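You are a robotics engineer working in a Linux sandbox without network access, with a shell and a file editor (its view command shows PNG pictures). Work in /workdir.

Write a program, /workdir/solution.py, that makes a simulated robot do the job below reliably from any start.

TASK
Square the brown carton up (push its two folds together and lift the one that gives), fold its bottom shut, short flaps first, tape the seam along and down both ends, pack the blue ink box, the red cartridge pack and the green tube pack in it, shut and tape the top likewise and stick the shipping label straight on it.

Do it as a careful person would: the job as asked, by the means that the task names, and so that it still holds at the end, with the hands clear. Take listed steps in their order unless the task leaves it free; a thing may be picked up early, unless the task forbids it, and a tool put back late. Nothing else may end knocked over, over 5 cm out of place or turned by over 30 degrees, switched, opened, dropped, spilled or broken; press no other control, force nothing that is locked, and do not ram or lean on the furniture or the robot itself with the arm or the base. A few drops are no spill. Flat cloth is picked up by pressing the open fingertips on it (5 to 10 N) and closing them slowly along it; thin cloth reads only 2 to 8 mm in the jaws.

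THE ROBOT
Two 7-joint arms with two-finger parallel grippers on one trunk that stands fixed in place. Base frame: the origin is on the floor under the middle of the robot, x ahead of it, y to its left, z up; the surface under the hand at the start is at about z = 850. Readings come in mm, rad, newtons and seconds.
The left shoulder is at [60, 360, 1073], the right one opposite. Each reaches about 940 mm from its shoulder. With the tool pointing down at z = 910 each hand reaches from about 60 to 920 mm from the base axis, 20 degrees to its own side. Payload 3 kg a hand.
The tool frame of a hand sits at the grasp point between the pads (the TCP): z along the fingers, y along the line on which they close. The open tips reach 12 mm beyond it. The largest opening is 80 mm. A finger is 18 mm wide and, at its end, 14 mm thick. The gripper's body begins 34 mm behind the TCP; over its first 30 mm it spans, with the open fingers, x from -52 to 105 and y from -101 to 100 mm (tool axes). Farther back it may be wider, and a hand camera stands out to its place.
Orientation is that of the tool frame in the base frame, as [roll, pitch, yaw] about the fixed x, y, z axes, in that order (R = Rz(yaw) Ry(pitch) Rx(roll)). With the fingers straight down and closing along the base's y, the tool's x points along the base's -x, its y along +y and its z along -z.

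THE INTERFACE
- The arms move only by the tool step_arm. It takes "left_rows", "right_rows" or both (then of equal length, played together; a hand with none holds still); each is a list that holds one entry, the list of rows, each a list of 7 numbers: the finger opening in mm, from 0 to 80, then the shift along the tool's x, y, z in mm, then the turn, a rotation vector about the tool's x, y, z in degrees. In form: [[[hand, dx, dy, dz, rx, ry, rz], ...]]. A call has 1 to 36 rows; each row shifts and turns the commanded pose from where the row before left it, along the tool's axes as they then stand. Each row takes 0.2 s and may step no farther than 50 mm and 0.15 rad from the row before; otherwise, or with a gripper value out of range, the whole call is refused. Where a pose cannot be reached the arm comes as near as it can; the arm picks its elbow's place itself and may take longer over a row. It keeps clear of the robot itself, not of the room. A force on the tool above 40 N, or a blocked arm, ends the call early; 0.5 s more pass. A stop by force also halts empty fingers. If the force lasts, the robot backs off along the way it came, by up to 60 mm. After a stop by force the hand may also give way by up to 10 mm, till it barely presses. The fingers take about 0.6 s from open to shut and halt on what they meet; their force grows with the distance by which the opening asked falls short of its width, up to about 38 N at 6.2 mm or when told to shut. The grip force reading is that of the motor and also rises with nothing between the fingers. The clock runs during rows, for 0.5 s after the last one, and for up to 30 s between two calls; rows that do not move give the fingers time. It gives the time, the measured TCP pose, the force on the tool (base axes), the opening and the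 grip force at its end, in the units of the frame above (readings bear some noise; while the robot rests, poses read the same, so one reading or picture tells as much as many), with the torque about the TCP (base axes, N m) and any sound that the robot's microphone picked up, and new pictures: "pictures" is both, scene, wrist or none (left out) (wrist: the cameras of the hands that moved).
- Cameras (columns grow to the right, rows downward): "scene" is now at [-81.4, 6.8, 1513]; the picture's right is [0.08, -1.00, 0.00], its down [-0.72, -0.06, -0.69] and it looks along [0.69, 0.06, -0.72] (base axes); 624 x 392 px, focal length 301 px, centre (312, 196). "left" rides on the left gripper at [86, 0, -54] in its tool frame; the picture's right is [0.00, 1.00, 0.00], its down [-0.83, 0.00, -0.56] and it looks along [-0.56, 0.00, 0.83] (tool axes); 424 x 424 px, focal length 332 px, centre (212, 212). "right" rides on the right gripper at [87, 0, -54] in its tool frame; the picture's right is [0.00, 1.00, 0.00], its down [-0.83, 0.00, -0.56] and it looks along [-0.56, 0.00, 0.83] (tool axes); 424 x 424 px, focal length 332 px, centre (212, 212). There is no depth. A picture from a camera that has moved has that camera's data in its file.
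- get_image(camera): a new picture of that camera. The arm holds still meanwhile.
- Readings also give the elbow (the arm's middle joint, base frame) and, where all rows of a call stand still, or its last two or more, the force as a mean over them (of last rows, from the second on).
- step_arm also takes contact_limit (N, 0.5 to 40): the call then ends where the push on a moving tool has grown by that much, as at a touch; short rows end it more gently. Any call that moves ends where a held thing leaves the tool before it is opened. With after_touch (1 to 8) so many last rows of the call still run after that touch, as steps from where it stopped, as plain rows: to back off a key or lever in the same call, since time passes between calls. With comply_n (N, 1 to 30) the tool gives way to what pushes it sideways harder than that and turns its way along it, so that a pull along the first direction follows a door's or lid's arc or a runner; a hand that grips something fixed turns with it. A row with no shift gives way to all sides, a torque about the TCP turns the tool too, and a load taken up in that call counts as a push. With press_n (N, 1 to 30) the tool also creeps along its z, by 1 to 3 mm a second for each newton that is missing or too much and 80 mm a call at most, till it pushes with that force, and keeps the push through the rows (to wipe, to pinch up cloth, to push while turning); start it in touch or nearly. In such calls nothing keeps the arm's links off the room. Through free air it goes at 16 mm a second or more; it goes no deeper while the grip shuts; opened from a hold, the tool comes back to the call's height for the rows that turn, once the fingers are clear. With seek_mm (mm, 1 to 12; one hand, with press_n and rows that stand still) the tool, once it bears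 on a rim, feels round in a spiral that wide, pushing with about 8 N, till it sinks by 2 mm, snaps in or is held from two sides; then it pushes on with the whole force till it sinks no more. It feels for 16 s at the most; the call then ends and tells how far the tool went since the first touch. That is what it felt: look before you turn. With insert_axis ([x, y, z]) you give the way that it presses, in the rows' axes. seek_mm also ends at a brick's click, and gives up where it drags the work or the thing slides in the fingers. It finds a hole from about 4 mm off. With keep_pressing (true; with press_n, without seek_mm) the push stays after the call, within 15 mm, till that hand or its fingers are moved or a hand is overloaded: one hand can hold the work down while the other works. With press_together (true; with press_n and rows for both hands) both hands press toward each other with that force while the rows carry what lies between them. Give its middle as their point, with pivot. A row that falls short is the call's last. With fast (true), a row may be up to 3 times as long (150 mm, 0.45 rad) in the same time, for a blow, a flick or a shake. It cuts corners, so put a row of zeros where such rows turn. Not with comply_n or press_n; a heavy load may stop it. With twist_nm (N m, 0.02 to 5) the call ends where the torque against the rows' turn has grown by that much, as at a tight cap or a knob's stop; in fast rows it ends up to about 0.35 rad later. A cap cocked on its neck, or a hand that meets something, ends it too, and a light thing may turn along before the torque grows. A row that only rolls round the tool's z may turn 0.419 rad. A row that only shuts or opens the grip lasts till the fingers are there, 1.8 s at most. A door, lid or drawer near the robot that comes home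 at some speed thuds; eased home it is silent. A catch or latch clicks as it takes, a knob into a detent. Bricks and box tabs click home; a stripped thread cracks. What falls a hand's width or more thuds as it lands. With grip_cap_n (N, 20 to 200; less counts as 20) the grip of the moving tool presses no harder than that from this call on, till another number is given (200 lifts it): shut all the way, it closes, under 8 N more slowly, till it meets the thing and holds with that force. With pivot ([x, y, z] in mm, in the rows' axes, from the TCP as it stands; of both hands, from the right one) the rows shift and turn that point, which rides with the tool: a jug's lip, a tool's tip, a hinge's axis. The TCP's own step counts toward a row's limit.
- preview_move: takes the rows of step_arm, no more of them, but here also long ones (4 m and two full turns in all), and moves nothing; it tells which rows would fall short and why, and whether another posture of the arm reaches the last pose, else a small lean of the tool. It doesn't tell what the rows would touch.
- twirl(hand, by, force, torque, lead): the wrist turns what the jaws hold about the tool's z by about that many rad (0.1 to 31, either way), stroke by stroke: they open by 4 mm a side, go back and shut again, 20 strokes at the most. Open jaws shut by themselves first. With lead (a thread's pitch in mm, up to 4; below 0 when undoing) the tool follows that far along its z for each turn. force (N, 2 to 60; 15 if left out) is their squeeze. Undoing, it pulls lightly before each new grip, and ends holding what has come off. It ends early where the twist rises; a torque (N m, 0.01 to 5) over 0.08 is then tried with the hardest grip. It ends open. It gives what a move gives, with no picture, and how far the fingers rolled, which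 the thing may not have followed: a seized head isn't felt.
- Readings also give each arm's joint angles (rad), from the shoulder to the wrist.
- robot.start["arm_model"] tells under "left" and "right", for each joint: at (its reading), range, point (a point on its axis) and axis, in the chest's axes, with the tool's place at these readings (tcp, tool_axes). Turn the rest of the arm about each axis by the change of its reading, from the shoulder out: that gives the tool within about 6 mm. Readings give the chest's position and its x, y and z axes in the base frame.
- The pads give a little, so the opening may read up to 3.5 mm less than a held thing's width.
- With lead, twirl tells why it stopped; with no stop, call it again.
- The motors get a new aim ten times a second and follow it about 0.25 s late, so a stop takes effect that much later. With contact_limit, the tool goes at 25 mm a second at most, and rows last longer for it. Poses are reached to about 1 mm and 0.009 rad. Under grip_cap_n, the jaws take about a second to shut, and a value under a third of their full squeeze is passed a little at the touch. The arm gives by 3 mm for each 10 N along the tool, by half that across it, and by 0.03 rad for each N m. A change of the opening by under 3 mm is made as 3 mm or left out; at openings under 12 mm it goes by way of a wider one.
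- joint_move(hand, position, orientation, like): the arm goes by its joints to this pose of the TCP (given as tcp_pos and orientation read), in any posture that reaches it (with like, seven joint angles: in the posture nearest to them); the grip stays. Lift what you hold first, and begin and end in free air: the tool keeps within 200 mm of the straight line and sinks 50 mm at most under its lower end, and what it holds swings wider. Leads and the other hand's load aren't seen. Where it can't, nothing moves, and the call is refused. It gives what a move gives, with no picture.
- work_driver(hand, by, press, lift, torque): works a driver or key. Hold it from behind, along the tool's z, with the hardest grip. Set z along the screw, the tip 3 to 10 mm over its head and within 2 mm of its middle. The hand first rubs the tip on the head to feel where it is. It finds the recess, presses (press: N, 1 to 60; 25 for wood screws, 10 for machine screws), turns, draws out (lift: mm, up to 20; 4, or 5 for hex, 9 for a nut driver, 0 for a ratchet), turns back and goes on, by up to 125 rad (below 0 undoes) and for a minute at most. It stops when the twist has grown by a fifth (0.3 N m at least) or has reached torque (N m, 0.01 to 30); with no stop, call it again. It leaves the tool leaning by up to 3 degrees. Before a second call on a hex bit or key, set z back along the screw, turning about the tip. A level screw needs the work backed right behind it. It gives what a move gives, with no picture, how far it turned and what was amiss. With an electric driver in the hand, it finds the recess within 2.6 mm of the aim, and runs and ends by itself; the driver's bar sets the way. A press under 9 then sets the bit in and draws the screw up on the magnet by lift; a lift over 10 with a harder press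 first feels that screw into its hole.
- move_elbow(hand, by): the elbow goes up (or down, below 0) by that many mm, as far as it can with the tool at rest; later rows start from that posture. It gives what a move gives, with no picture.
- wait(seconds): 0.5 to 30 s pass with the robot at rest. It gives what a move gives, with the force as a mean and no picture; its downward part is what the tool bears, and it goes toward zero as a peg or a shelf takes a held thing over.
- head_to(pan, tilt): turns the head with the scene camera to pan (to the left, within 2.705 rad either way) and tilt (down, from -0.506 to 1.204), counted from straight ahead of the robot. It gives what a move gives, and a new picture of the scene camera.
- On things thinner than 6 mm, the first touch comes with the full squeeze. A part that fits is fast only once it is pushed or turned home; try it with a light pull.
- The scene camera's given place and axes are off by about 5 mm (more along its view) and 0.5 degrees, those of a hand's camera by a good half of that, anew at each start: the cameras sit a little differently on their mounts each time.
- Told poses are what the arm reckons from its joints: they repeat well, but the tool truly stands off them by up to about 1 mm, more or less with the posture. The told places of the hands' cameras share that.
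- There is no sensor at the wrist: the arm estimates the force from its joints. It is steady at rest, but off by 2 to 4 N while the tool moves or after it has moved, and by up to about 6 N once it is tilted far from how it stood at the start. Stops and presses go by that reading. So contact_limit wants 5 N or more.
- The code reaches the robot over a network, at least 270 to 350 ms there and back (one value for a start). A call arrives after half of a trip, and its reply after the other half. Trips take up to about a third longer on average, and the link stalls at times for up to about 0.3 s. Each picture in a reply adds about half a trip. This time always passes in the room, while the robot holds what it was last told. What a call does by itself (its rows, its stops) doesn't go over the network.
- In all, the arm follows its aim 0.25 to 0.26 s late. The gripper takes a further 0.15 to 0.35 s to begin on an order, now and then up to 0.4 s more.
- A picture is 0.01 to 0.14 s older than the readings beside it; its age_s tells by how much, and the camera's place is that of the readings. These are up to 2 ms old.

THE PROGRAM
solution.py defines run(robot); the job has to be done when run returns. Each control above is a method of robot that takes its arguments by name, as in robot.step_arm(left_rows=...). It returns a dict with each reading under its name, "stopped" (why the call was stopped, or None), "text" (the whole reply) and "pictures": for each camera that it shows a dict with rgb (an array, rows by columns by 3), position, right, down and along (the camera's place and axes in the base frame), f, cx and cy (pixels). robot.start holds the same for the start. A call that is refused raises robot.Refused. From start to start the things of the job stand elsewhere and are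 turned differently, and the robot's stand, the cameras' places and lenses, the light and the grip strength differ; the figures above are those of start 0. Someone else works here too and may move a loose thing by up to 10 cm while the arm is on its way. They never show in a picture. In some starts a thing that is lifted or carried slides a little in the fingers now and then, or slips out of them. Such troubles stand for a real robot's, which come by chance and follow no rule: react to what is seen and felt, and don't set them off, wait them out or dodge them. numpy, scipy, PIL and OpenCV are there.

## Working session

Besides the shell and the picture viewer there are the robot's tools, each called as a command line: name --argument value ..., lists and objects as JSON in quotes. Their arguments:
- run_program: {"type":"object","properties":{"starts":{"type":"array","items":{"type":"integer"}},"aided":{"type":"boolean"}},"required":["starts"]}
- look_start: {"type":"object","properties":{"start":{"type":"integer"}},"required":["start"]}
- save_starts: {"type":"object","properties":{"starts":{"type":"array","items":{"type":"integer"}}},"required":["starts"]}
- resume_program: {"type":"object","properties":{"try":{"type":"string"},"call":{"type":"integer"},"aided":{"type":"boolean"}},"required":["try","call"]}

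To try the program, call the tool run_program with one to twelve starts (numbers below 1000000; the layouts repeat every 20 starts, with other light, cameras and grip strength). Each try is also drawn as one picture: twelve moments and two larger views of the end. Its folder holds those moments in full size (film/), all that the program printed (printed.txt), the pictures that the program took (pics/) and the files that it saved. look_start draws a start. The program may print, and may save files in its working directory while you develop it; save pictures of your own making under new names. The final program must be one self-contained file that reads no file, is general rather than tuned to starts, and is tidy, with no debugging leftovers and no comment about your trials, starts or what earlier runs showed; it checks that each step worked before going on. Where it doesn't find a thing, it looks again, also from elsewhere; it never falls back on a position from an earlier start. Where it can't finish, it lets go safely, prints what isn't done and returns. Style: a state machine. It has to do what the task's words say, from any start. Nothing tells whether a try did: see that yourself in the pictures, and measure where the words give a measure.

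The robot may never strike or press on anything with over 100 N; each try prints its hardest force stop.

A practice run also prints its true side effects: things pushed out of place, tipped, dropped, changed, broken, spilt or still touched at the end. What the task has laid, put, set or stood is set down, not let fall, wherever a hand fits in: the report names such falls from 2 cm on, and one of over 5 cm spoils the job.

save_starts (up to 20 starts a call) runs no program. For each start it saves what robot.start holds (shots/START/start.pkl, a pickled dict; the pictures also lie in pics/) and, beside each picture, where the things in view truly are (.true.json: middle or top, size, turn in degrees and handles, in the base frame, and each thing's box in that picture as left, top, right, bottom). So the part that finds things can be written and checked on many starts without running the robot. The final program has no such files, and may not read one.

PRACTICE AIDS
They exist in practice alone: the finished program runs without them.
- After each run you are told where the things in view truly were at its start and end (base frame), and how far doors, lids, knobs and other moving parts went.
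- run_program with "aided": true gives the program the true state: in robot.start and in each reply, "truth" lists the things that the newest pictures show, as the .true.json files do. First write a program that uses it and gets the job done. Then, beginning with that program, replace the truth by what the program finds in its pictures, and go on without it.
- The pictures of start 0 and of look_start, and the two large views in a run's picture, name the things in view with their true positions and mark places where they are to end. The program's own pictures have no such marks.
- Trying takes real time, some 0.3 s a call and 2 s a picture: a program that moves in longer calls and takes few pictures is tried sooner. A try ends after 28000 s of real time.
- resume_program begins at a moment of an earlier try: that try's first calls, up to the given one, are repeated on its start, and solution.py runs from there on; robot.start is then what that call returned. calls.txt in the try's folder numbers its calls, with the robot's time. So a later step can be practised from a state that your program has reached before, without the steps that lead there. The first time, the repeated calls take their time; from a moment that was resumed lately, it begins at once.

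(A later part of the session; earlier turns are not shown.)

```bash
cd /workdir && wc -l dev/p_*.py && ls runs | tail -30
```

```text
  249 dev/p_arm.py
  139 dev/p_geo.py
  670 dev/p_job.py
  148 dev/p_moves.py
  262 dev/p_plan.py
   72 dev/p_things.py
  224 dev/p_vis.py
 1764 total
082_start53
082_start55
082_start58
082_start60
082_start63
083_start46
084_start46
085_start44
085_start50
085_start53
085_start55
085_start56
085_start57
085_start58
085_start60
085_start63
086_start56
087_start58
088_start66
088_start67
088_start68
088_start69
088_start70
088_start71
088_start72
088_start73
088_start74
088_start75
088_start76
088_start77
```

```bash
cd /workdir && cat dev/p_things.py
```

```text
# --------------------------------------------------------------------------- the things of the job

# shape: what the cameras see.  solids: the room it takes, each as x, y, half length, half width,
# corner radius and height.  yaws: the turns from which a search starts.  angle: how far it is folded.
Thing = collections.namedtuple("Thing", "shape solids yaws angle", defaults=[0.0])

CARTON, GUN, LABEL, LEAFLET = "carton", "tape gun", "shipping label", "leaflet"
BLUE, RED, GREEN = "blue ink box", "red cartridge pack", "green tube pack"
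PACKS = {BLUE: (128, 44, 44), RED: (95, 55, 34), GREEN: (105, 52, 26)}

END, FLANK = 111.6, 76.6        # from the carton's middle to the creases of its short and long flaps
HALF_BOARD = 1.6
FLAP = 76.0
RIM_BOTTOM, RIM_TOP = 182.0, 107.6      # height of the upper creases, bottom up and top up
ROLLER, GUN_GRIP = np.array([235.0, -33.0, 29.0]), np.array([57.0, 0.0, 29.0])    # in the gun's frame
GUN_MIDDLE = at(90)
GUN_POINTS = np.vstack([cloud((-60, 247), (-11, 11), (30, 30)), drum(126, 25, 55, (30,)), cloud((180, 247), (-46, 0), (30, 30))])


def pack_thing(name):
    length, width, height = PACKS[name]
    box = block((-length / 2, length / 2), (-width / 2, width / 2), (0, height))
    return Thing([(name.split()[0], [box])], [(0, 0, length / 2, width / 2, 0, height)], (0, 45, 90, 135))


@functools.cache
def carton_thing(rim, long_flaps=0.0, short_flaps=0.0):
    """The squared carton, x along its seam; the upper flaps lean inward by the given angles."""
    parts = [block((1 - END, END - 1), (1 - FLANK, FLANK - 1), (3,))] if rim == RIM_TOP else []
    for turn in (0, 90, 180, 270):
        out, half, top, angle = (FLANK, END, rim, long_flaps) if turn % 180 else (END, FLANK, rim - 4, short_flaps)
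        crease = rz(turn) @ at(out - 1, 0, top)
        parts.append(placed(crease, block((0,), (1 - half, half - 1), (3 - top, 0))))
        parts.append(placed(crease @ ry(-angle), block((0,), (2 - half, half - 2), (0, FLAP - 1))))
    room = (0, 0, END, FLANK - FLAP * sin(min(long_flaps, 0)), HALF_BOARD, rim + FLAP)
    return Thing([("card", parts)], [room], (0, 45, 90, 135), long_flaps)


def lying_carton(angle):
    """The carton on its side with its walls at that angle to each other, the lower fold to the left."""
    skew, top = 75 * cos(angle), 4.5 + 150 * sin(angle)
    corners = (skew + 110, 3), (skew + 110, 8), (110 - skew, top), (-110 - skew, top), (skew - 110, 3)
    parts = [np.array([(x, y * size, z) for x in (-half, half) for y, z in corners]) for half, size in ((129, 0.984), (50, 1.005))]
    return Thing([("card", parts)], [(0, 0, 129, 111 + skew, 0, top + 2)], (-45, 0, 45, 90), angle)


LYING_CARTONS = [lying_carton(angle) for angle in (2, 9, 16, 23, 30, 37)]
SPREAD_CARTON = carton_thing(RIM_TOP, -34)

# The gun from any side, about the middle of its roll.
GUN_ROLL = at(126, 25, 29)
TUMBLED_GUN = [("gun", [block((-186, -59), (-36, -14), (-16, 16))]),
               ("tape", [drum(0, 0, 53, (-25, 25)), drum(109, -58, 12, (-27, 27)),
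                         placed(at(40, 35) @ rz(-56), block((0, 100), (-1, 0), (-24, 24)))]),
               ("gun", [drum(0, 0, 37, (25,))]), ("gun", [drum(0, 0, 37, (-25,))]),
               ("mirror", [np.array([(-73, 15, -29), (33, 15, -29), (110, -62, -29), (-73, -40, -29)])])]

THINGS = {
    CARTON: LYING_CARTONS[0],
    # x from the handle toward the roller
    GUN: Thing([("gun", [block((-60, 67), (-11, 11), (13, 45)), drum(125, 25, 38, (58,))])],
               [(4, 0, 64, 11, 0, 45), (126, 25, 0, 0, 55, 58), (212, -22, 36, 24, 0, 58)], range(0, 360, 45)),
    # on its feeder, x from the free end inward
    LABEL: Thing([("white", [block((-57, 57), (-38, 38), (75,))]), ("dark", [block((-28, 85), (-54, 54), (0, 72))])],
                 [(26, 0, 59, 60, 0, 75), (0, 0, 57, 38, 0, 75)], range(0, 360, 45)),
    # x from its foot backward
    LEAFLET: Thing([("white", [placed(ry(27), block((0,), (-210, 210), (0, 297)))])],
                   [(97 + back, 0, 97, 210, 0, top) for back, top in ((0, 70), (30, 130), (60, 265))], (-40, 0, 40)),
    **{name: pack_thing(name) for name in PACKS},
}
```

```bash
cd /workdir && cat dev/p_vis.py
```

```text
# --------------------------------------------------------------------------- vision

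TABLE_HUE = np.array([-0.18, -0.24])    # log(red / green), log(blue / green)
FINGERTIPS = np.array([0.0, 29.2, 100.6])    # in a hand camera's axes
PAD_SPAN = 76.0


class View:
    """A picture, sorted into colours, in which the outlines of known shapes are fitted.

    A shape is a list of layers, each a colour and the convex parts that show in it.
    """

    def __init__(self, picture, cast=(0.0, 0.0), offset=(0.0, 0.0, 0.0)):
        self.axes = np.array([picture["right"], picture["down"], picture["along"]], float)
        self.eye = np.array(picture["position"], float) + offset @ self.axes
        self.focal = picture["f"]
        self.middle = np.array([picture["cx"], picture["cy"]]) - 0.5
        self.rgb = rgb = cv2.GaussianBlur(np.asarray(picture["rgb"], np.float32), (0, 0), 0.7)
        logs = np.log(rgb + 6)
        self.hue = logs[..., [0, 2]] - logs[..., [1]] - np.float32(cast)
        self.light = rgb.max(axis=2)
        r, b = self.hue[..., 0], self.hue[..., 1]
        lit = self.light > 16
        bleached = (rgb[..., 0] > 246) & (rgb[..., 2] < 218) & (r < 0.4) & (b < -0.17)    # brown in so much light that its red is cut off
        self.masks = {
            "table": lit & ~bleached & (r < -0.05) & (r > -0.42) & (b < -0.03) & (b > -0.5),
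            "card": bleached | lit & (r > 0.02) & (r < 0.72) & (b < -0.24) & (r - b > 0.42),
            "gun": lit & (r > 0.5) & (b < -0.06) & (r + b > 0.3),
            "red": lit & (r > 0.45) & (b > -0.06),
            "green": lit & (r < -0.4) & (b < -0.35),
            "blue": lit & (r < -0.2) & (b > 0.12) & (b - r > 0.5),
        }
        coloured = np.any(list(self.masks.values()), axis=0)
        self.masks["tape"] = self.masks["card"] & (r - b > 0.95) | bleached & (b < -0.6)
        ground = self.masks["table"].astype(np.float32)
        overall = ((ground * self.light).sum() + 120) / (ground.sum() + 1)
        level = (cv2.blur(ground * self.light, (101, 101)) + 0.1 * overall) / (cv2.blur(ground, (101, 101)) + 0.1)
        self.masks["white"] = ~coloured & (self.light > level)
        for printed in ("red", "green", "blue", "white"):
            solid = cv2.morphologyEx(self.masks[printed].astype(np.uint8), cv2.MORPH_CLOSE, np.ones((7, 7)))
            self.masks[printed] = cv2.morphologyEx(solid, cv2.MORPH_OPEN, np.ones((3, 3))) > 0
        self.masks["dark"] = ~self.masks["white"] & (~coloured | (self.light < 0.55 * level))
        self.masks["mirror"] = ~self.masks["table"]
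        self.weights, self.blurs = {}, {}

    def cast(self):
        """How far this camera's colours are off, judged by the table top."""
        ground = self.hue[self.masks["table"] & (self.light > 60)]
        return np.median(ground, axis=0) - TABLE_HUE if len(ground) > 15000 else None

    def offset(self):
        """How far a hand camera sits off its told place, judged by the open fingertips."""
        zoom, top, width = 3, 275, 130
        tips = []
        for half in (self.light[top:, :width], self.light[top:, :-width - 1:-1]):
            shade = np.sqrt(cv2.resize(half, None, fx=zoom, fy=zoom, interpolation=cv2.INTER_CUBIC).clip(0, 130))
            down, inward = np.gradient(cv2.GaussianBlur(shade, (0, 0), zoom))
            front = np.roll(cv2.blur(-down, (20 * zoom, 1)), 20 * zoom, axis=1).clip(0)
            pad = np.roll(cv2.blur(inward, (1, 10 * zoom)), -26 * zoom, axis=0).clip(0)
            tips.append(np.array(np.unravel_index(np.argmax(front * pad), shade.shape)) / zoom)
        (row_a, in_a), (row_b, in_b) = tips
        seen = np.array([(in_a - in_b) / 2, top + (row_a + row_b) / 2 - self.middle[1], self.focal])
        offset = FINGERTIPS - seen * PAD_SPAN / (self.light.shape[1] - in_a - in_b)
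        return offset if abs(row_a - row_b) < 8 and np.abs(offset).max() < 12 else None

    def bar(self, width):
        """Two points along a red bar of that width which the camera's own hand holds."""
        rows = np.arange(0, 261, 4)
        reddening = np.gradient(cv2.GaussianBlur(self.hue[..., 0].clip(-0.1, 0.35), (0, 0), 4), axis=1)
        sharpness = np.linalg.norm(np.gradient(cv2.GaussianBlur(np.sqrt(self.rgb), (0, 0), 0.7), axis=1), axis=2)
        edges, spans = reddening * np.sqrt(sharpness), 0
        halves = np.array(list(itertools.product(range(40, 210), range(15, 110))))
        for side in (-1, 1):
            columns = np.round(self.middle[0] + side * np.linspace(*halves.T, len(rows))).astype(int)
            spans = spans + halves[np.argmin(side * edges[rows[:, None], columns].sum(axis=0))]
        return [self.eye + (0, row - self.middle[1], self.focal) @ self.axes * width / span
                for row, span in zip(rows[[0, -1]], spans)]

    def paper_in_pads(self):
        """Whether a bright edge shows between the shut pads of the camera's own hand."""
        strip = self.light[285:345, 185:240] + 5
        return np.median(strip[:, 9:-9] / np.maximum(strip[:, :-18], strip[:, 18:]), axis=0).max() > 1.2

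    def pixels(self, points):
        seen = (np.asarray(points, float) - self.eye) @ self.axes.T
        return self.middle + self.focal * seen[..., :2] / np.maximum(seen[..., 2:], 5.0)

    def pixel_area(self, pose):
        return np.sum((pose[:3, 3] - self.eye) ** 2) / self.focal ** 2

    def point(self, pixel, z):
        ray = np.append((np.asarray(pixel) - self.middle) / self.focal, 1.0) @ self.axes
        return self.eye + ray * (z - self.eye[2]) / min(ray[2], -1e-3)

    def outline(self, parts, pose):
        canvas = np.zeros(self.light.shape, np.uint8)
        for part in parts:
            corners = np.round(self.pixels(placed(pose, part)) * 16).astype(np.int32)
            cv2.fillConvexPoly(canvas, cv2.convexHull(corners), 1, shift=4)
        return canvas

    def weight(self, colour):
        """1 where the colour shows, -1 on the background, about 0 on what may stand in front."""
        if colour not in self.weights:
            other = np.where(self.masks["table"] | self.masks["card"] | (colour in ("white", "dark")), -1.0, -0.1)
            if colour in ("red", "green", "blue", "dark"):
                other[self.masks["white"]] = 0.3    # print and glare
            if colour == "tape":
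                other[self.masks["card"]] = 0.2
            self.weights[colour] = np.where(self.masks[colour], 0.4 if colour == "mirror" else 1.0, other).astype(np.float32)
        return self.weights[colour]

    def areas(self, shape, pose):
        """Each layer's colour, and where it shows past the nearer layers."""
        hidden = 0
        for colour, parts in sorted(shape, key=lambda layer: np.linalg.norm(placed(pose, layer[1][0].mean(axis=0)) - self.eye)):
            area = self.outline(parts, pose)
            yield colour, cv2.subtract(area, hidden)
            hidden = hidden | area

    def score(self, shape, pose):
        return sum(cv2.mean(self.weight(colour), area)[0] * cv2.countNonZero(area) for colour, area in self.areas(shape, pose))

    def share(self, colour, parts, pose):
        """The share of the parts' outline that has the colour."""
        area = self.outline(parts, pose) > 0
        return float(self.masks[colour][area].mean()) if area.sum() > 5 else 0.0

    def nearby(self, colour, points):
        """How much of the colour shows round each of the points."""
        if colour not in self.blurs:
            self.blurs[colour] = np.pad(cv2.blur(self.masks[colour].astype(np.float32), (9, 9)), 1)
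        columns, rows = np.moveaxis(self.pixels(points) + 1.5, -1, 0).astype(int)
        return self.blurs[colour][rows.clip(0, self.light.shape[0] + 1), columns.clip(0, self.light.shape[1] + 1)]

    def match(self, shape, pose):
        """From -1 to 1: how well the shape shows at the pose."""
        return self.score(shape, pose) / max(50, sum(cv2.countNonZero(area) for _, area in self.areas(shape, pose)))

    def table(self):
        """The corners of the table top, as far as it shows."""
        ground = cv2.morphologyEx(self.masks["table"].astype(np.uint8), cv2.MORPH_OPEN, np.ones((7, 7)))
        patches, _ = cv2.findContours(ground, cv2.RETR_EXTERNAL, cv2.CHAIN_APPROX_SIMPLE)
        if not patches:
            raise Trouble("the table is not in sight")
        largest = max(map(cv2.contourArea, patches))
        corners = cv2.convexHull(np.vstack([p for p in patches if cv2.contourArea(p) > 0.01 * largest]))
        return np.array([self.point(corner, TABLE)[:2] for corner in corners[:, 0]], np.float32)

    def find(self, shape, yaws):
        """The best pose of the shape anywhere on the table, or None."""
        colour, parts = shape[0]
        middle = np.mean([part.mean(axis=0) for part in parts], axis=0)
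        blobs = cv2.morphologyEx(self.masks[colour].astype(np.uint8), cv2.MORPH_OPEN, np.ones((2, 2)))
        _, _, stats, centres = cv2.connectedComponentsWithStats(blobs)
        table = self.table()
        found = []
        for area, centre in zip(stats[1:, cv2.CC_STAT_AREA], centres[1:]):
            x, y, _ = self.point(centre, TABLE + middle[2])
            seeds = [on_table(x, y, yaw) @ at(-middle[0], -middle[1]) for yaw in yaws]
            expected = cv2.countNonZero(self.outline(parts, seeds[0]))
            if 0.15 * expected < area < 2.5 * expected and inside(table, (x, y)) > -40:
                found += [fit([self], shape, seed, 16, 2) for seed in seeds]
        found = [pose for pose in found if inside(table, pose[:, 3]) > -40]
        if not found:
            return None
        pose = fit([self], shape, max(found, key=lambda p: self.match(shape, p)), 2)
        return pose if self.match(shape, pose) > 0.3 else None


def fit(views, shape, pose, first=16.0, last=0.25, free=(0, 1, 5)):
    """Nudge the pose till the shape fits the views best.

    free names the ways it may go: 0 to 2 shift it along its own axes, 3 to 5 turn it about them.
    """
    size = max(np.linalg.norm(part, axis=1).max() for _, parts in shape for part in parts)
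    moves = sorted(itertools.product((-1, 0, 1), repeat=len(free)), key=np.count_nonzero)[1:73]
    votes = [view.pixel_area(pose) for view in views]
    best, step = np.dot(votes, [view.score(shape, pose) for view in views]), first
    while step >= last:
        for move in moves:
            nudge = np.zeros(6)
            nudge[list(free)] = step * np.array(move)
            a, b, c = nudge[3:] * 75 / size
            trial = pose @ at(*nudge[:3]) @ rx(a) @ ry(b) @ rz(c)
            worth = np.dot(votes, [view.score(shape, trial) for view in views])
            if worth > best:
                best, pose = worth, trial
                moves.insert(0, moves.pop(moves.index(move)))
                break
        else:
            step /= 2
    return pose


def find_tumbled(views, shape, top):
    """The likeliest pose of a shape that lies in any attitude between the table and that height.

    The search goes by the colour of the shape's first layer, and by the table that its parts hide.
    """
    def hits(colour, points):
        return sum(view.nearby(colour, points) for view in views)

    def worth(pose):
        return sum(view.pixel_area(pose) * view.score(shape, pose) for view in views)

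    colour = shape[0][0]
    marks = [parts[0].mean(axis=0) for layer, parts in shape if layer == colour]
    samples = [0.6 * part[::1 + len(part) // 9] + 0.4 * part.mean(axis=0) for _, parts in shape[:2] for part in parts]
    places = block(range(250, 1100, 10), range(-700, 400, 10), np.arange(TABLE + 20, top, 12))
    places = places[np.argsort(-hits(colour, places))[:150], None]
    seeds = []
    for yaw, pitch, roll in itertools.product(range(0, 360, 12), range(-40, 61, 20), range(0, 360, 45)):
        turn = rz(yaw) @ ry(pitch) @ rx(roll)
        origins = np.vstack([places[::1 + 3 * index] - mark for index, mark in enumerate(placed(turn, marks))])
        votes = (sum(hits(layer, origins + placed(turn, points)).mean(axis=1) for (layer, _), points in zip(shape[:2], samples))
                 - hits("table", origins + placed(turn, np.vstack(samples))).mean(axis=1))
        seeds.append((votes.max(), at(*origins[votes.argmax(), 0]) @ turn))
    poses = [seed for _, seed in sorted(seeds, key=lambda seed: seed[0])[-300:]]
    for count, first, last in ((12, 8, 8), (3, 4, 1)):
        poses = [fit(views, shape, pose, first, last, range(6)) for pose in sorted(poses, key=worth)[-count:]]
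    return max(poses, key=worth)
```

```bash
cd /workdir && sed -n 1,345p dev/p_job.py
```

```text
# --------------------------------------------------------------------------- the job

SETBACKS_BORNE = 10    # in any one part of the job


class Job:
    """A state machine: each state is a method that does one step, checks it and names the next state."""

    def __init__(self, robot):
        self.arms = Arms(robot)
        self.cameras = Cameras(self.arms)
        self.bench = Bench()
        self.rim = RIM_BOTTOM
        self.unpacked = list(PACKS)
        self.taped = False
        self.gun_home = None    # the gun's own place
        self.gun_rest = self.pack_rest = None    # while a thing is taken up: where it can be put back
        self.grip = self.handle_gap = None    # how the gun sits in the fingers
        self.righting = None    # the way to lay a tumbled gun that is in the fingers
        self.pinch = self.at_carton = None    # how the label is held, and the arm's posture for laying it
        self.retry, self.setbacks = self.look_around, 0
        self.undone = ["square the carton up", "shut and tape its bottom", *(f"pack the {name}" for name in PACKS),
                       "shut and tape its top", "stick the label on"]

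    # ---- looking

    def survey(self, *needed):
        """Find the things on the table with the arms out of the way; turn the head for a needed one that is missing.

        A thing that is not needed keeps its known pose unless it has clearly moved.
        """
        self.arms.park()
        missing = set(self.bench.things)
        for pan, tilt in ((0.0, 0.8), (0.4, 0.85), (-0.4, 0.85), (0.0, 0.6)):
            self.arms.call("head_to", pan=pan, tilt=tilt)
            view = self.cameras.look("scene")
            if self.bench.table is None:
                self.bench.table = view.table()
            for name in sorted(missing):
                pose = view.find(self.bench.things[name].shape, self.bench.things[name].yaws)
                if pose is not None and not self.bench.on_leaflet(name, pose):
                    x, y, yaw = spot(pose)
                    if name in needed or apart(pose, self.bench.where[name])[0] > 70:
                        self.bench.where[name] = on_table(x, y, wrap(yaw, 180) if name == CARTON else yaw)
                    missing.remove(name)
            if not missing & set(needed):
                return
        raise Trouble("not found: " + ", ".join(sorted(missing & set(needed))))

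    def sight(self, name, stance, least=0.5, forms=()):
        """Measure a thing's pose with the hand cameras, from a stance that follows it if it has moved.

        Of several forms that it may have, the one that fits best is kept.
        """
        forms = forms or [self.bench.things[name]]
        for back in (0, 0, 20, 40):
            guess = self.bench.where[name]
            poses = {hand: self.bench.lifted_clear(guess @ pose @ at(back, 0, -back), name) for hand, pose in stance.items()}
            self.arms.travel({hand: [leaned(hand, pose, pose[2, 3] - TABLE - 40)] for hand, pose in poses.items()}, 80)
            views = [self.cameras.look(hand) for hand in stance]
            fits = [(form, [(view, fit([view], form.shape, guess)) for view in views]) for form in forms]
            form, seen = max(fits, key=lambda f: sum(view.score(f[0].shape, pose) for view, pose in f[1]))
            self.matches = [view.match(form.shape, pose) for view, pose in seen]    # DBG
            if min(view.match(form.shape, pose) for view, pose in seen) < least:
                self.survey(name)
                continue
            one, other = seen[0][1], seen[-1][1]
            pose = blend(one, other, 0.5)
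            self.bench.things[name], self.bench.where[name] = form, pose
            if close(pose, guess, 30, 15) and close(one, other, 28, 10):
                return pose
        raise Trouble(f"the {name} does not show clearly")

    def sight_lying_carton(self):
        return self.sight(CARTON, hands_looking(190, 150, 4, -15), forms=LYING_CARTONS)

    def sight_carton(self, *forms, hands=HANDS):
        yaw = spot(self.bench.where[CARTON])[2]
        stance = hands_looking(200, self.rim + 175, 10)
        return self.sight(CARTON, {hand: rz(np.clip(yaw, -20, 20) - yaw) @ stance[hand] for hand in hands}, forms=forms)

    def sight_folded_carton(self):
        return self.sight_carton(*(carton_thing(self.rim, long_flaps, 90) for long_flaps in (51, 90)))

    # ---- squaring up

    def look_around(self):
        self.survey(*THINGS)
        return self.make_room

    def make_room(self):
        """Slide the flat carton under the fingertips till both folds are free."""
        for _ in range(3):
            start = self.sight_lying_carton()
            goal = place_for_squaring(self.bench)
            if close(start, goal, 1, 1) or self.bench.things[CARTON] is not LYING_CARTONS[0]:
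                break

            def resting(height):
                return hands_looking(105, height + 12, 0)

            self.arms.travel(paths(start, [resting(120), resting(22)]), 16)
            self.arms.move(paths(start, [resting(5.5)]), 2)
            self.arms.move(paths(goal, [resting(5.5)]), 8, settle=1)
            self.arms.move(paths(goal, [resting(20), resting(60)]), 10)
        return self.square_up

    def square_up(self):
        """Push the folds together, lift the upper one, stand the tube up and bend it past square."""
        flat = self.sight_lying_carton()
        ajar = self.bench.things[CARTON].angle
        stand = place_for_standing(self.bench)

        def play(keys, count):
            keys = [key for pair in zip(keys, keys[1:]) for key in steps(*pair, count)]
            self.arms.move({hand: [blend(flat, stand, share) @ hands_at_folds(lift, max(angle, ajar), *rest)[hand]
                                   for share, lift, angle, *rest in keys] for hand in HANDS}, settle=1)

        self.arms.travel(paths(flat, [hands_at_folds(lift, ajar, squeeze=-8) for lift in (110, 55)]), 16)
        self.arms.move(paths(flat, [hands_at_folds(0, ajar, squeeze=-7)]), 5, contact_limit=15)
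        self.arms.move(paths(flat, [hands_at_folds(0, ajar)]), 3)
        play(OPENING_KEYS, 5)
        view = self.cameras.look(RIGHT)
        log('   NOTE opened', [int(view.score(form.shape, flat) / 1000) for form in LYING_CARTONS])    # DBG
        if max(LYING_CARTONS, key=lambda form: view.score(form.shape, flat)).angle < 20:
            raise Trouble("the fold has not come up")
        play(STANDING_KEYS, 10)
        self.arms.move({hand: [at(0, 20 * SIDE[hand], 170) @ self.arms.aim[hand]] for hand in HANDS})
        self.bench.things[CARTON] = carton_thing(RIM_BOTTOM)
        self.bench.where[CARTON] = stand @ STOOD_UP
        return self.done(self.set_for_taping)

    def carry_carton(self, goal):
        """Lift the carton between both hands and set it down there."""
        start = self.bench.where[CARTON]
        if not close(start, goal, 1, 1):
            self.arms.travel(paths(start, [hands_at_flanks(self.rim, 125, 155), hands_at_flanks(self.rim, 110)]), 80)
            self.arms.move(paths(start, [hands_at_flanks(self.rim, 90), hands_at_flanks(self.rim, 76)]), 4)
            self.arms.move({hand: [blend(start, goal, share) @ hands_at_flanks(self.rim, 76, 3)[hand]
                                   for share in np.linspace(0, 1, 14)] for hand in HANDS}, 15)
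            self.arms.move(paths(goal, [hands_at_flanks(self.rim, 76), hands_at_flanks(self.rim, 90)]), 4)
            self.arms.move(paths(goal, [hands_at_flanks(self.rim, 130, 155)]))
            self.bench.where[CARTON] = goal
        self.arms.park()

    def set_for_taping(self):
        self.sight_carton()
        self.carry_carton(place_for_taping(self.bench, self.rim))
        self.sight_carton()
        return self.fold_long_flaps if self.bench.things[CARTON].angle > 45 else self.fold_short_flaps

    # ---- shutting and taping

    def creases(self):
        return self.bench.where[CARTON] @ at(z=self.rim)

    def work(self, stances, step=40.0, **options):
        self.arms.move(paths(self.creases(), stances), step, **options)

    def fold_short_flaps(self):
        """Fold both short flaps in; the left hand stays on them.

        The fingers stroke down each flap as it folds, which keeps the light carton from sliding away.
        """
        self.arms.travel(paths(self.creases(), [{**at_far_flap(128, 124, 12), **at_near_flap(138, 104)}]))
        self.work([{**at_far_flap(128, 72, 12), **at_near_flap(138, 72)}], 15)
        self.work([{**at_far_flap(*on_flap(END, np.interp(share, (0, 0.4, 1), (72, 60, 66)), 90 * share), 12 - 12 * share),
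                    **at_near_flap(*on_flap(END, max(58, 72 - 40 * share), min(112 * share, 93), 5 - 3.4 * share))}
                   for share in np.linspace(0, 1, 18)], 7)
        self.work([at_near_flap(65, 19), at_near_flap(135, 49), at_near_flap(135, 74, -170)])
        return self.fold_long_flaps

    def fold_long_flaps(self):
        """Fold the right long flap and then the left one; the left hand stays on the seam."""
        for hand in (RIGHT, LEFT):
            self.arms.rise([hand], TABLE + self.rim + 120, 25)
            self.work([at_long_flap(hand, 130, 110), at_long_flap(hand, 125, 75)], opening=80)
            self.work([at_long_flap(hand, *on_flap(FLANK, np.interp(angle, (-12, 57), (72, 50)), angle))
                       for angle in range(-18, 91, 6)] + [at_long_flap(hand, 26.6, -1)], 7)
            self.retry = self.inspect_seam
        self.work([at_long_flap(LEFT, 28, 15), at_long_flap(LEFT, 60, 70), astride_seam(45, 85)], 25, opening=50)
        self.work([astride_seam(42, 50)] + [astride_seam(*on_flap(FLANK, 52, angle)) for angle in steps(42, 90, 8)]
                  + [astride_seam(25, -1), astride_seam(25, -3.5)], 7)
        self.work([at_long_flap(RIGHT, 26.6, 15), at_long_flap(RIGHT, 70, 50)], 20)
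        self.sight(CARTON, {RIGHT: hands_looking(220, self.rim + 110, 15, 20)[RIGHT]}, forms=[carton_thing(self.rim, 90, 90)])
        raised_flaps = [block((-20, 100), (25,), (22, 40))] + [block((end,), (-40, 40), (40, 70)) for end in (-END, END)]
        if max(self.cameras.latest[RIGHT].share("card", [flap], self.creases()) for flap in raised_flaps) > 0.6:
            raise Trouble("the flaps are not all down")
        return self.take_gun

    def grasp_gun(self, grip):
        self.grip = grip
        handle = leaned(RIGHT, self.bench.where[GUN] @ grip)
        self.arms.move({RIGHT: [handle @ at(z=-36)]}, opening=50)
        self.arms.feel(RIGHT, handle, 3)
        self.arms.grip(RIGHT, 0, grip_cap_n=200)
        if not self.holds_gun():
            raise Trouble("the tape gun's handle is not in the fingers")

    def slide_gun(self, place):
        self.grasp_gun(SHALLOW_GRIP)
        self.arms.move({RIGHT: [leaned(RIGHT, place @ self.grip)]}, 5, settle=1)
        self.arms.grip(RIGHT, 50)
        self.bench.where[GUN] = place
        return self.sight(GUN, ABOVE_GUN)

    def pick_gun(self):
        """Take the gun well down its handle; where the hand cannot get at that, slide the gun aside first."""
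        self.arms.park([RIGHT])
        gun = self.sight(GUN, ABOVE_GUN)
        if self.gun_home is None:
            self.gun_home = gun
        place = place_for_gun(self.bench, gun)
        if not close(place, gun, 1, 1):
            gun = self.slide_gun(place)
        self.grasp_gun(DEEP_GRIP)
        if self.gun_rest is None:
            self.gun_rest = gun
        self.arms.move({RIGHT: [drawn_in(RIGHT, at(z=height) @ gun @ self.grip) for height in (4, 12, 26, 45, 100)]}, 25)

    def carry_gun(self, way):
        self.arms.move({RIGHT: [pose @ self.grip for pose in way]}, 30, settle=2)

    def holds_gun(self, widest=36):
        return self.arms.opening[RIGHT] == 0 and 17 < self.arms.gap(RIGHT) < widest

    def gauge_droop(self, doubt):
        """See whether the gun has turned in the fingers; allow for that if it moves the roller beyond doubt."""
        rear, front = placed(inv(self.arms.pose(RIGHT)), self.cameras.look(RIGHT).bar(22))
        slope = (front[2] - rear[2]) / (rear[0] - front[0])
        grip = (at(self.grip[0, 3], 0, GUN_GRIP[2]) @ DOWN @ ry(0.3 - bearing((1, slope)))
                @ at(z=-9.6 - rear[2] - slope * rear[0]))
        log('   NOTE gun', self.arms.reading['right_gripper_force'], gun_truth(), placed(inv(grip), ROLLER) - placed(inv(self.grip), ROLLER))    # DBG
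        if not close(grip, DEEP_GRIP, 16, 9):
            raise Trouble("the tape gun has turned in the fingers")
        if np.linalg.norm(placed(inv(grip), ROLLER) - placed(inv(self.grip), ROLLER)) > doubt:
            self.grip = grip

    def gauge_slide(self):
        """Allow for how far the hanging gun has slid down, seen by the edge of the plate that mirrors its roll."""
        view, gun = self.cameras.latest[RIGHT], self.arms.pose(RIGHT) @ inv(self.grip)
        mirrored = np.array([view.share("tape", [block((57, 62), (28, 35), (3,))], gun @ at(shift)) for shift in range(-11, 25)])
        slid = np.argmax(mirrored[5:] - mirrored[:-5]) - 6
        log('   NOTE slid', slid, (mirrored[5:] - mirrored[:-5]).max().round(2))    # DBG
        if abs(slid) > 16:
            raise Trouble("the tape gun has slid in the fingers")
        if abs(slid) > 3:
            self.grip = at(-slid) @ self.grip

    def take_gun(self):
        self.pick_gun()
        level, *tipping = way_for_tipping(self.bench, self.rim)
        self.carry_gun([level])
        self.gauge_droop(6)
        self.carry_gun(tipping)
        self.gauge_droop(12)
        self.gauge_slide()
        if self.arms.aim[LEFT][2, 3] > TABLE + self.rim + 30:
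            raise Trouble("the seam is no longer held")
        return self.tape

    def roll(self, keys, step=5.0):
        """Take the roller through places, each given as along, height and tilt."""
        way = [key for a, b in zip(keys, keys[1:]) for key in steps(a, b, 1 + int(abs(a[2] - b[2]) // 4))]
        self.work([{RIGHT: gun_at(*key) @ self.grip} for key in [keys[0]] + way], step, settle=1)
        if self.arms.gap(RIGHT) > 25:
            raise Trouble("the tape gun has caught on something")

    def bear(self, tries):
        """Try ways of pressing the roller on, each harder than the last, till the tape is heard to run."""
        rips = self.arms.heard.count("rip")
        for keys in tries:
            self.roll(keys, 30)
            if self.arms.heard.count("rip") > rips:
                self.borne += f'{np.array(keys[-1][:2])}'    # DBG
                return keys[-1]
        raise Trouble("the tape does not take hold")

    def dab(self, clear, height, tilt):
        """Press the tape onto an end wall; briskly, since the handle slowly pries the fingers apart."""
        def jab(depth):
            level = height + 7 * (self.arms.gap(RIGHT) - self.handle_gap)    # the roller sinks with the prying
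            return [(clear, level + 5, tilt)] * 2 + [(clear - np.sign(clear) * depth, level, tilt)]

        self.roll(jab(0)[:1], 8)
        return self.bear(map(jab, (13, 19, 25, 30)))

    def tape(self):
        """Run the gun up the far end, along the seam and down the near end, and cut the tape off there."""
        self.borne = ''    # DBG
        self.handle_gap = self.arms.gap(RIGHT)
        self.roll([(142, 40, 12)], 40)
        self.roll([(142, 40, 12), (138, -38, 20)], 25)
        self.dab(131, -44, 20)
        self.arms.heard = ""
        self.roll([(131, -38, 20)], 8)
        self.dab(131, -14, 20)
        self.roll([(129, -6, 20), (128, 16, 14), (112, 24, 10), (98, 21, 8)], 8)
        top = self.bear([(98, height, 8)] for height in np.arange(19.5, 4, -1.5))[1] - 1.5
        self.roll([(98, top, 8), (10, top, 5)])
        self.arms.rise([LEFT], TABLE + self.rim + 40, 10)
        self.work([astride_seam(40, 50, -100), astride_seam(150, 60, -100), at_long_flap(LEFT, 100, 50, -10, 55),
                   at_long_flap(LEFT, 58, 15, -10, 55)], 25)
        self.work([at_long_flap(LEFT, 58, -4, -10, 55)], 3, opening=80)
        self.roll([(10, top, 5), (-40, top, -20), (-103, top - 2, -46), (-107, top + 8, -48), (-124, top + 8, -51),
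                   (-135, 4, -54)])
        self.dab(-133, -17, -63)
        self.roll([(-133, -18, -63)], 8)
        near, low, _ = self.dab(-133, -44, -63)
        log('   NOTE heard', self.borne, self.arms.heard.count('rip'), self.arms.heard.count('snap'))    # DBG
        whole, self.arms.heard = "snap" not in self.arms.heard, ""
        for tilt in range(-46, -33, 2):
            self.roll([(near, low, tilt)] * 2)
            if "snap" in self.arms.heard:
                self.taped = whole
                break
        log('   NOTE cut', tilt, self.arms.heard)    # DBG
        self.roll([(-145, low, tilt)])
        self.roll([(-145, low, tilt), (-150, 60, -15)], 25)
        return self.return_gun

    def lay_gun_down(self):
        """Lay the gun where it was taken up, and slide it to its own place if it is not there."""
        rest = leaned(RIGHT, self.gun_rest @ self.grip)
        self.arms.travel({RIGHT: [drawn_in(RIGHT, at(z=25) @ rest)]})
        self.arms.feel(RIGHT, rest, 25)
        self.arms.grip(RIGHT, 50)
        self.bench.where[GUN] = self.gun_rest
        if not close(self.sight(GUN, ABOVE_GUN) @ GUN_MIDDLE, self.gun_home @ GUN_MIDDLE, 22, 12):
            self.slide_gun(self.gun_home)
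        self.gun_rest = None
        self.arms.park()

    def return_gun(self):
        if self.arms.aim[RIGHT][2, 2] > -0.7:
            self.carry_gun(way_for_tipping(self.bench, self.rim)[::-1])
        self.lay_gun_down()
        return self.inspect_seam

    def seam_shows_tape(self):
        return self.cameras.latest[RIGHT].share("tape", [block((-104, 104), (-10, 10), (HALF_BOARD,))], self.creases()) > 0.9

    def inspect_seam(self):
        """The flaps must stay down by themselves, with tape all along the seam."""
        self.sight_folded_carton()
```

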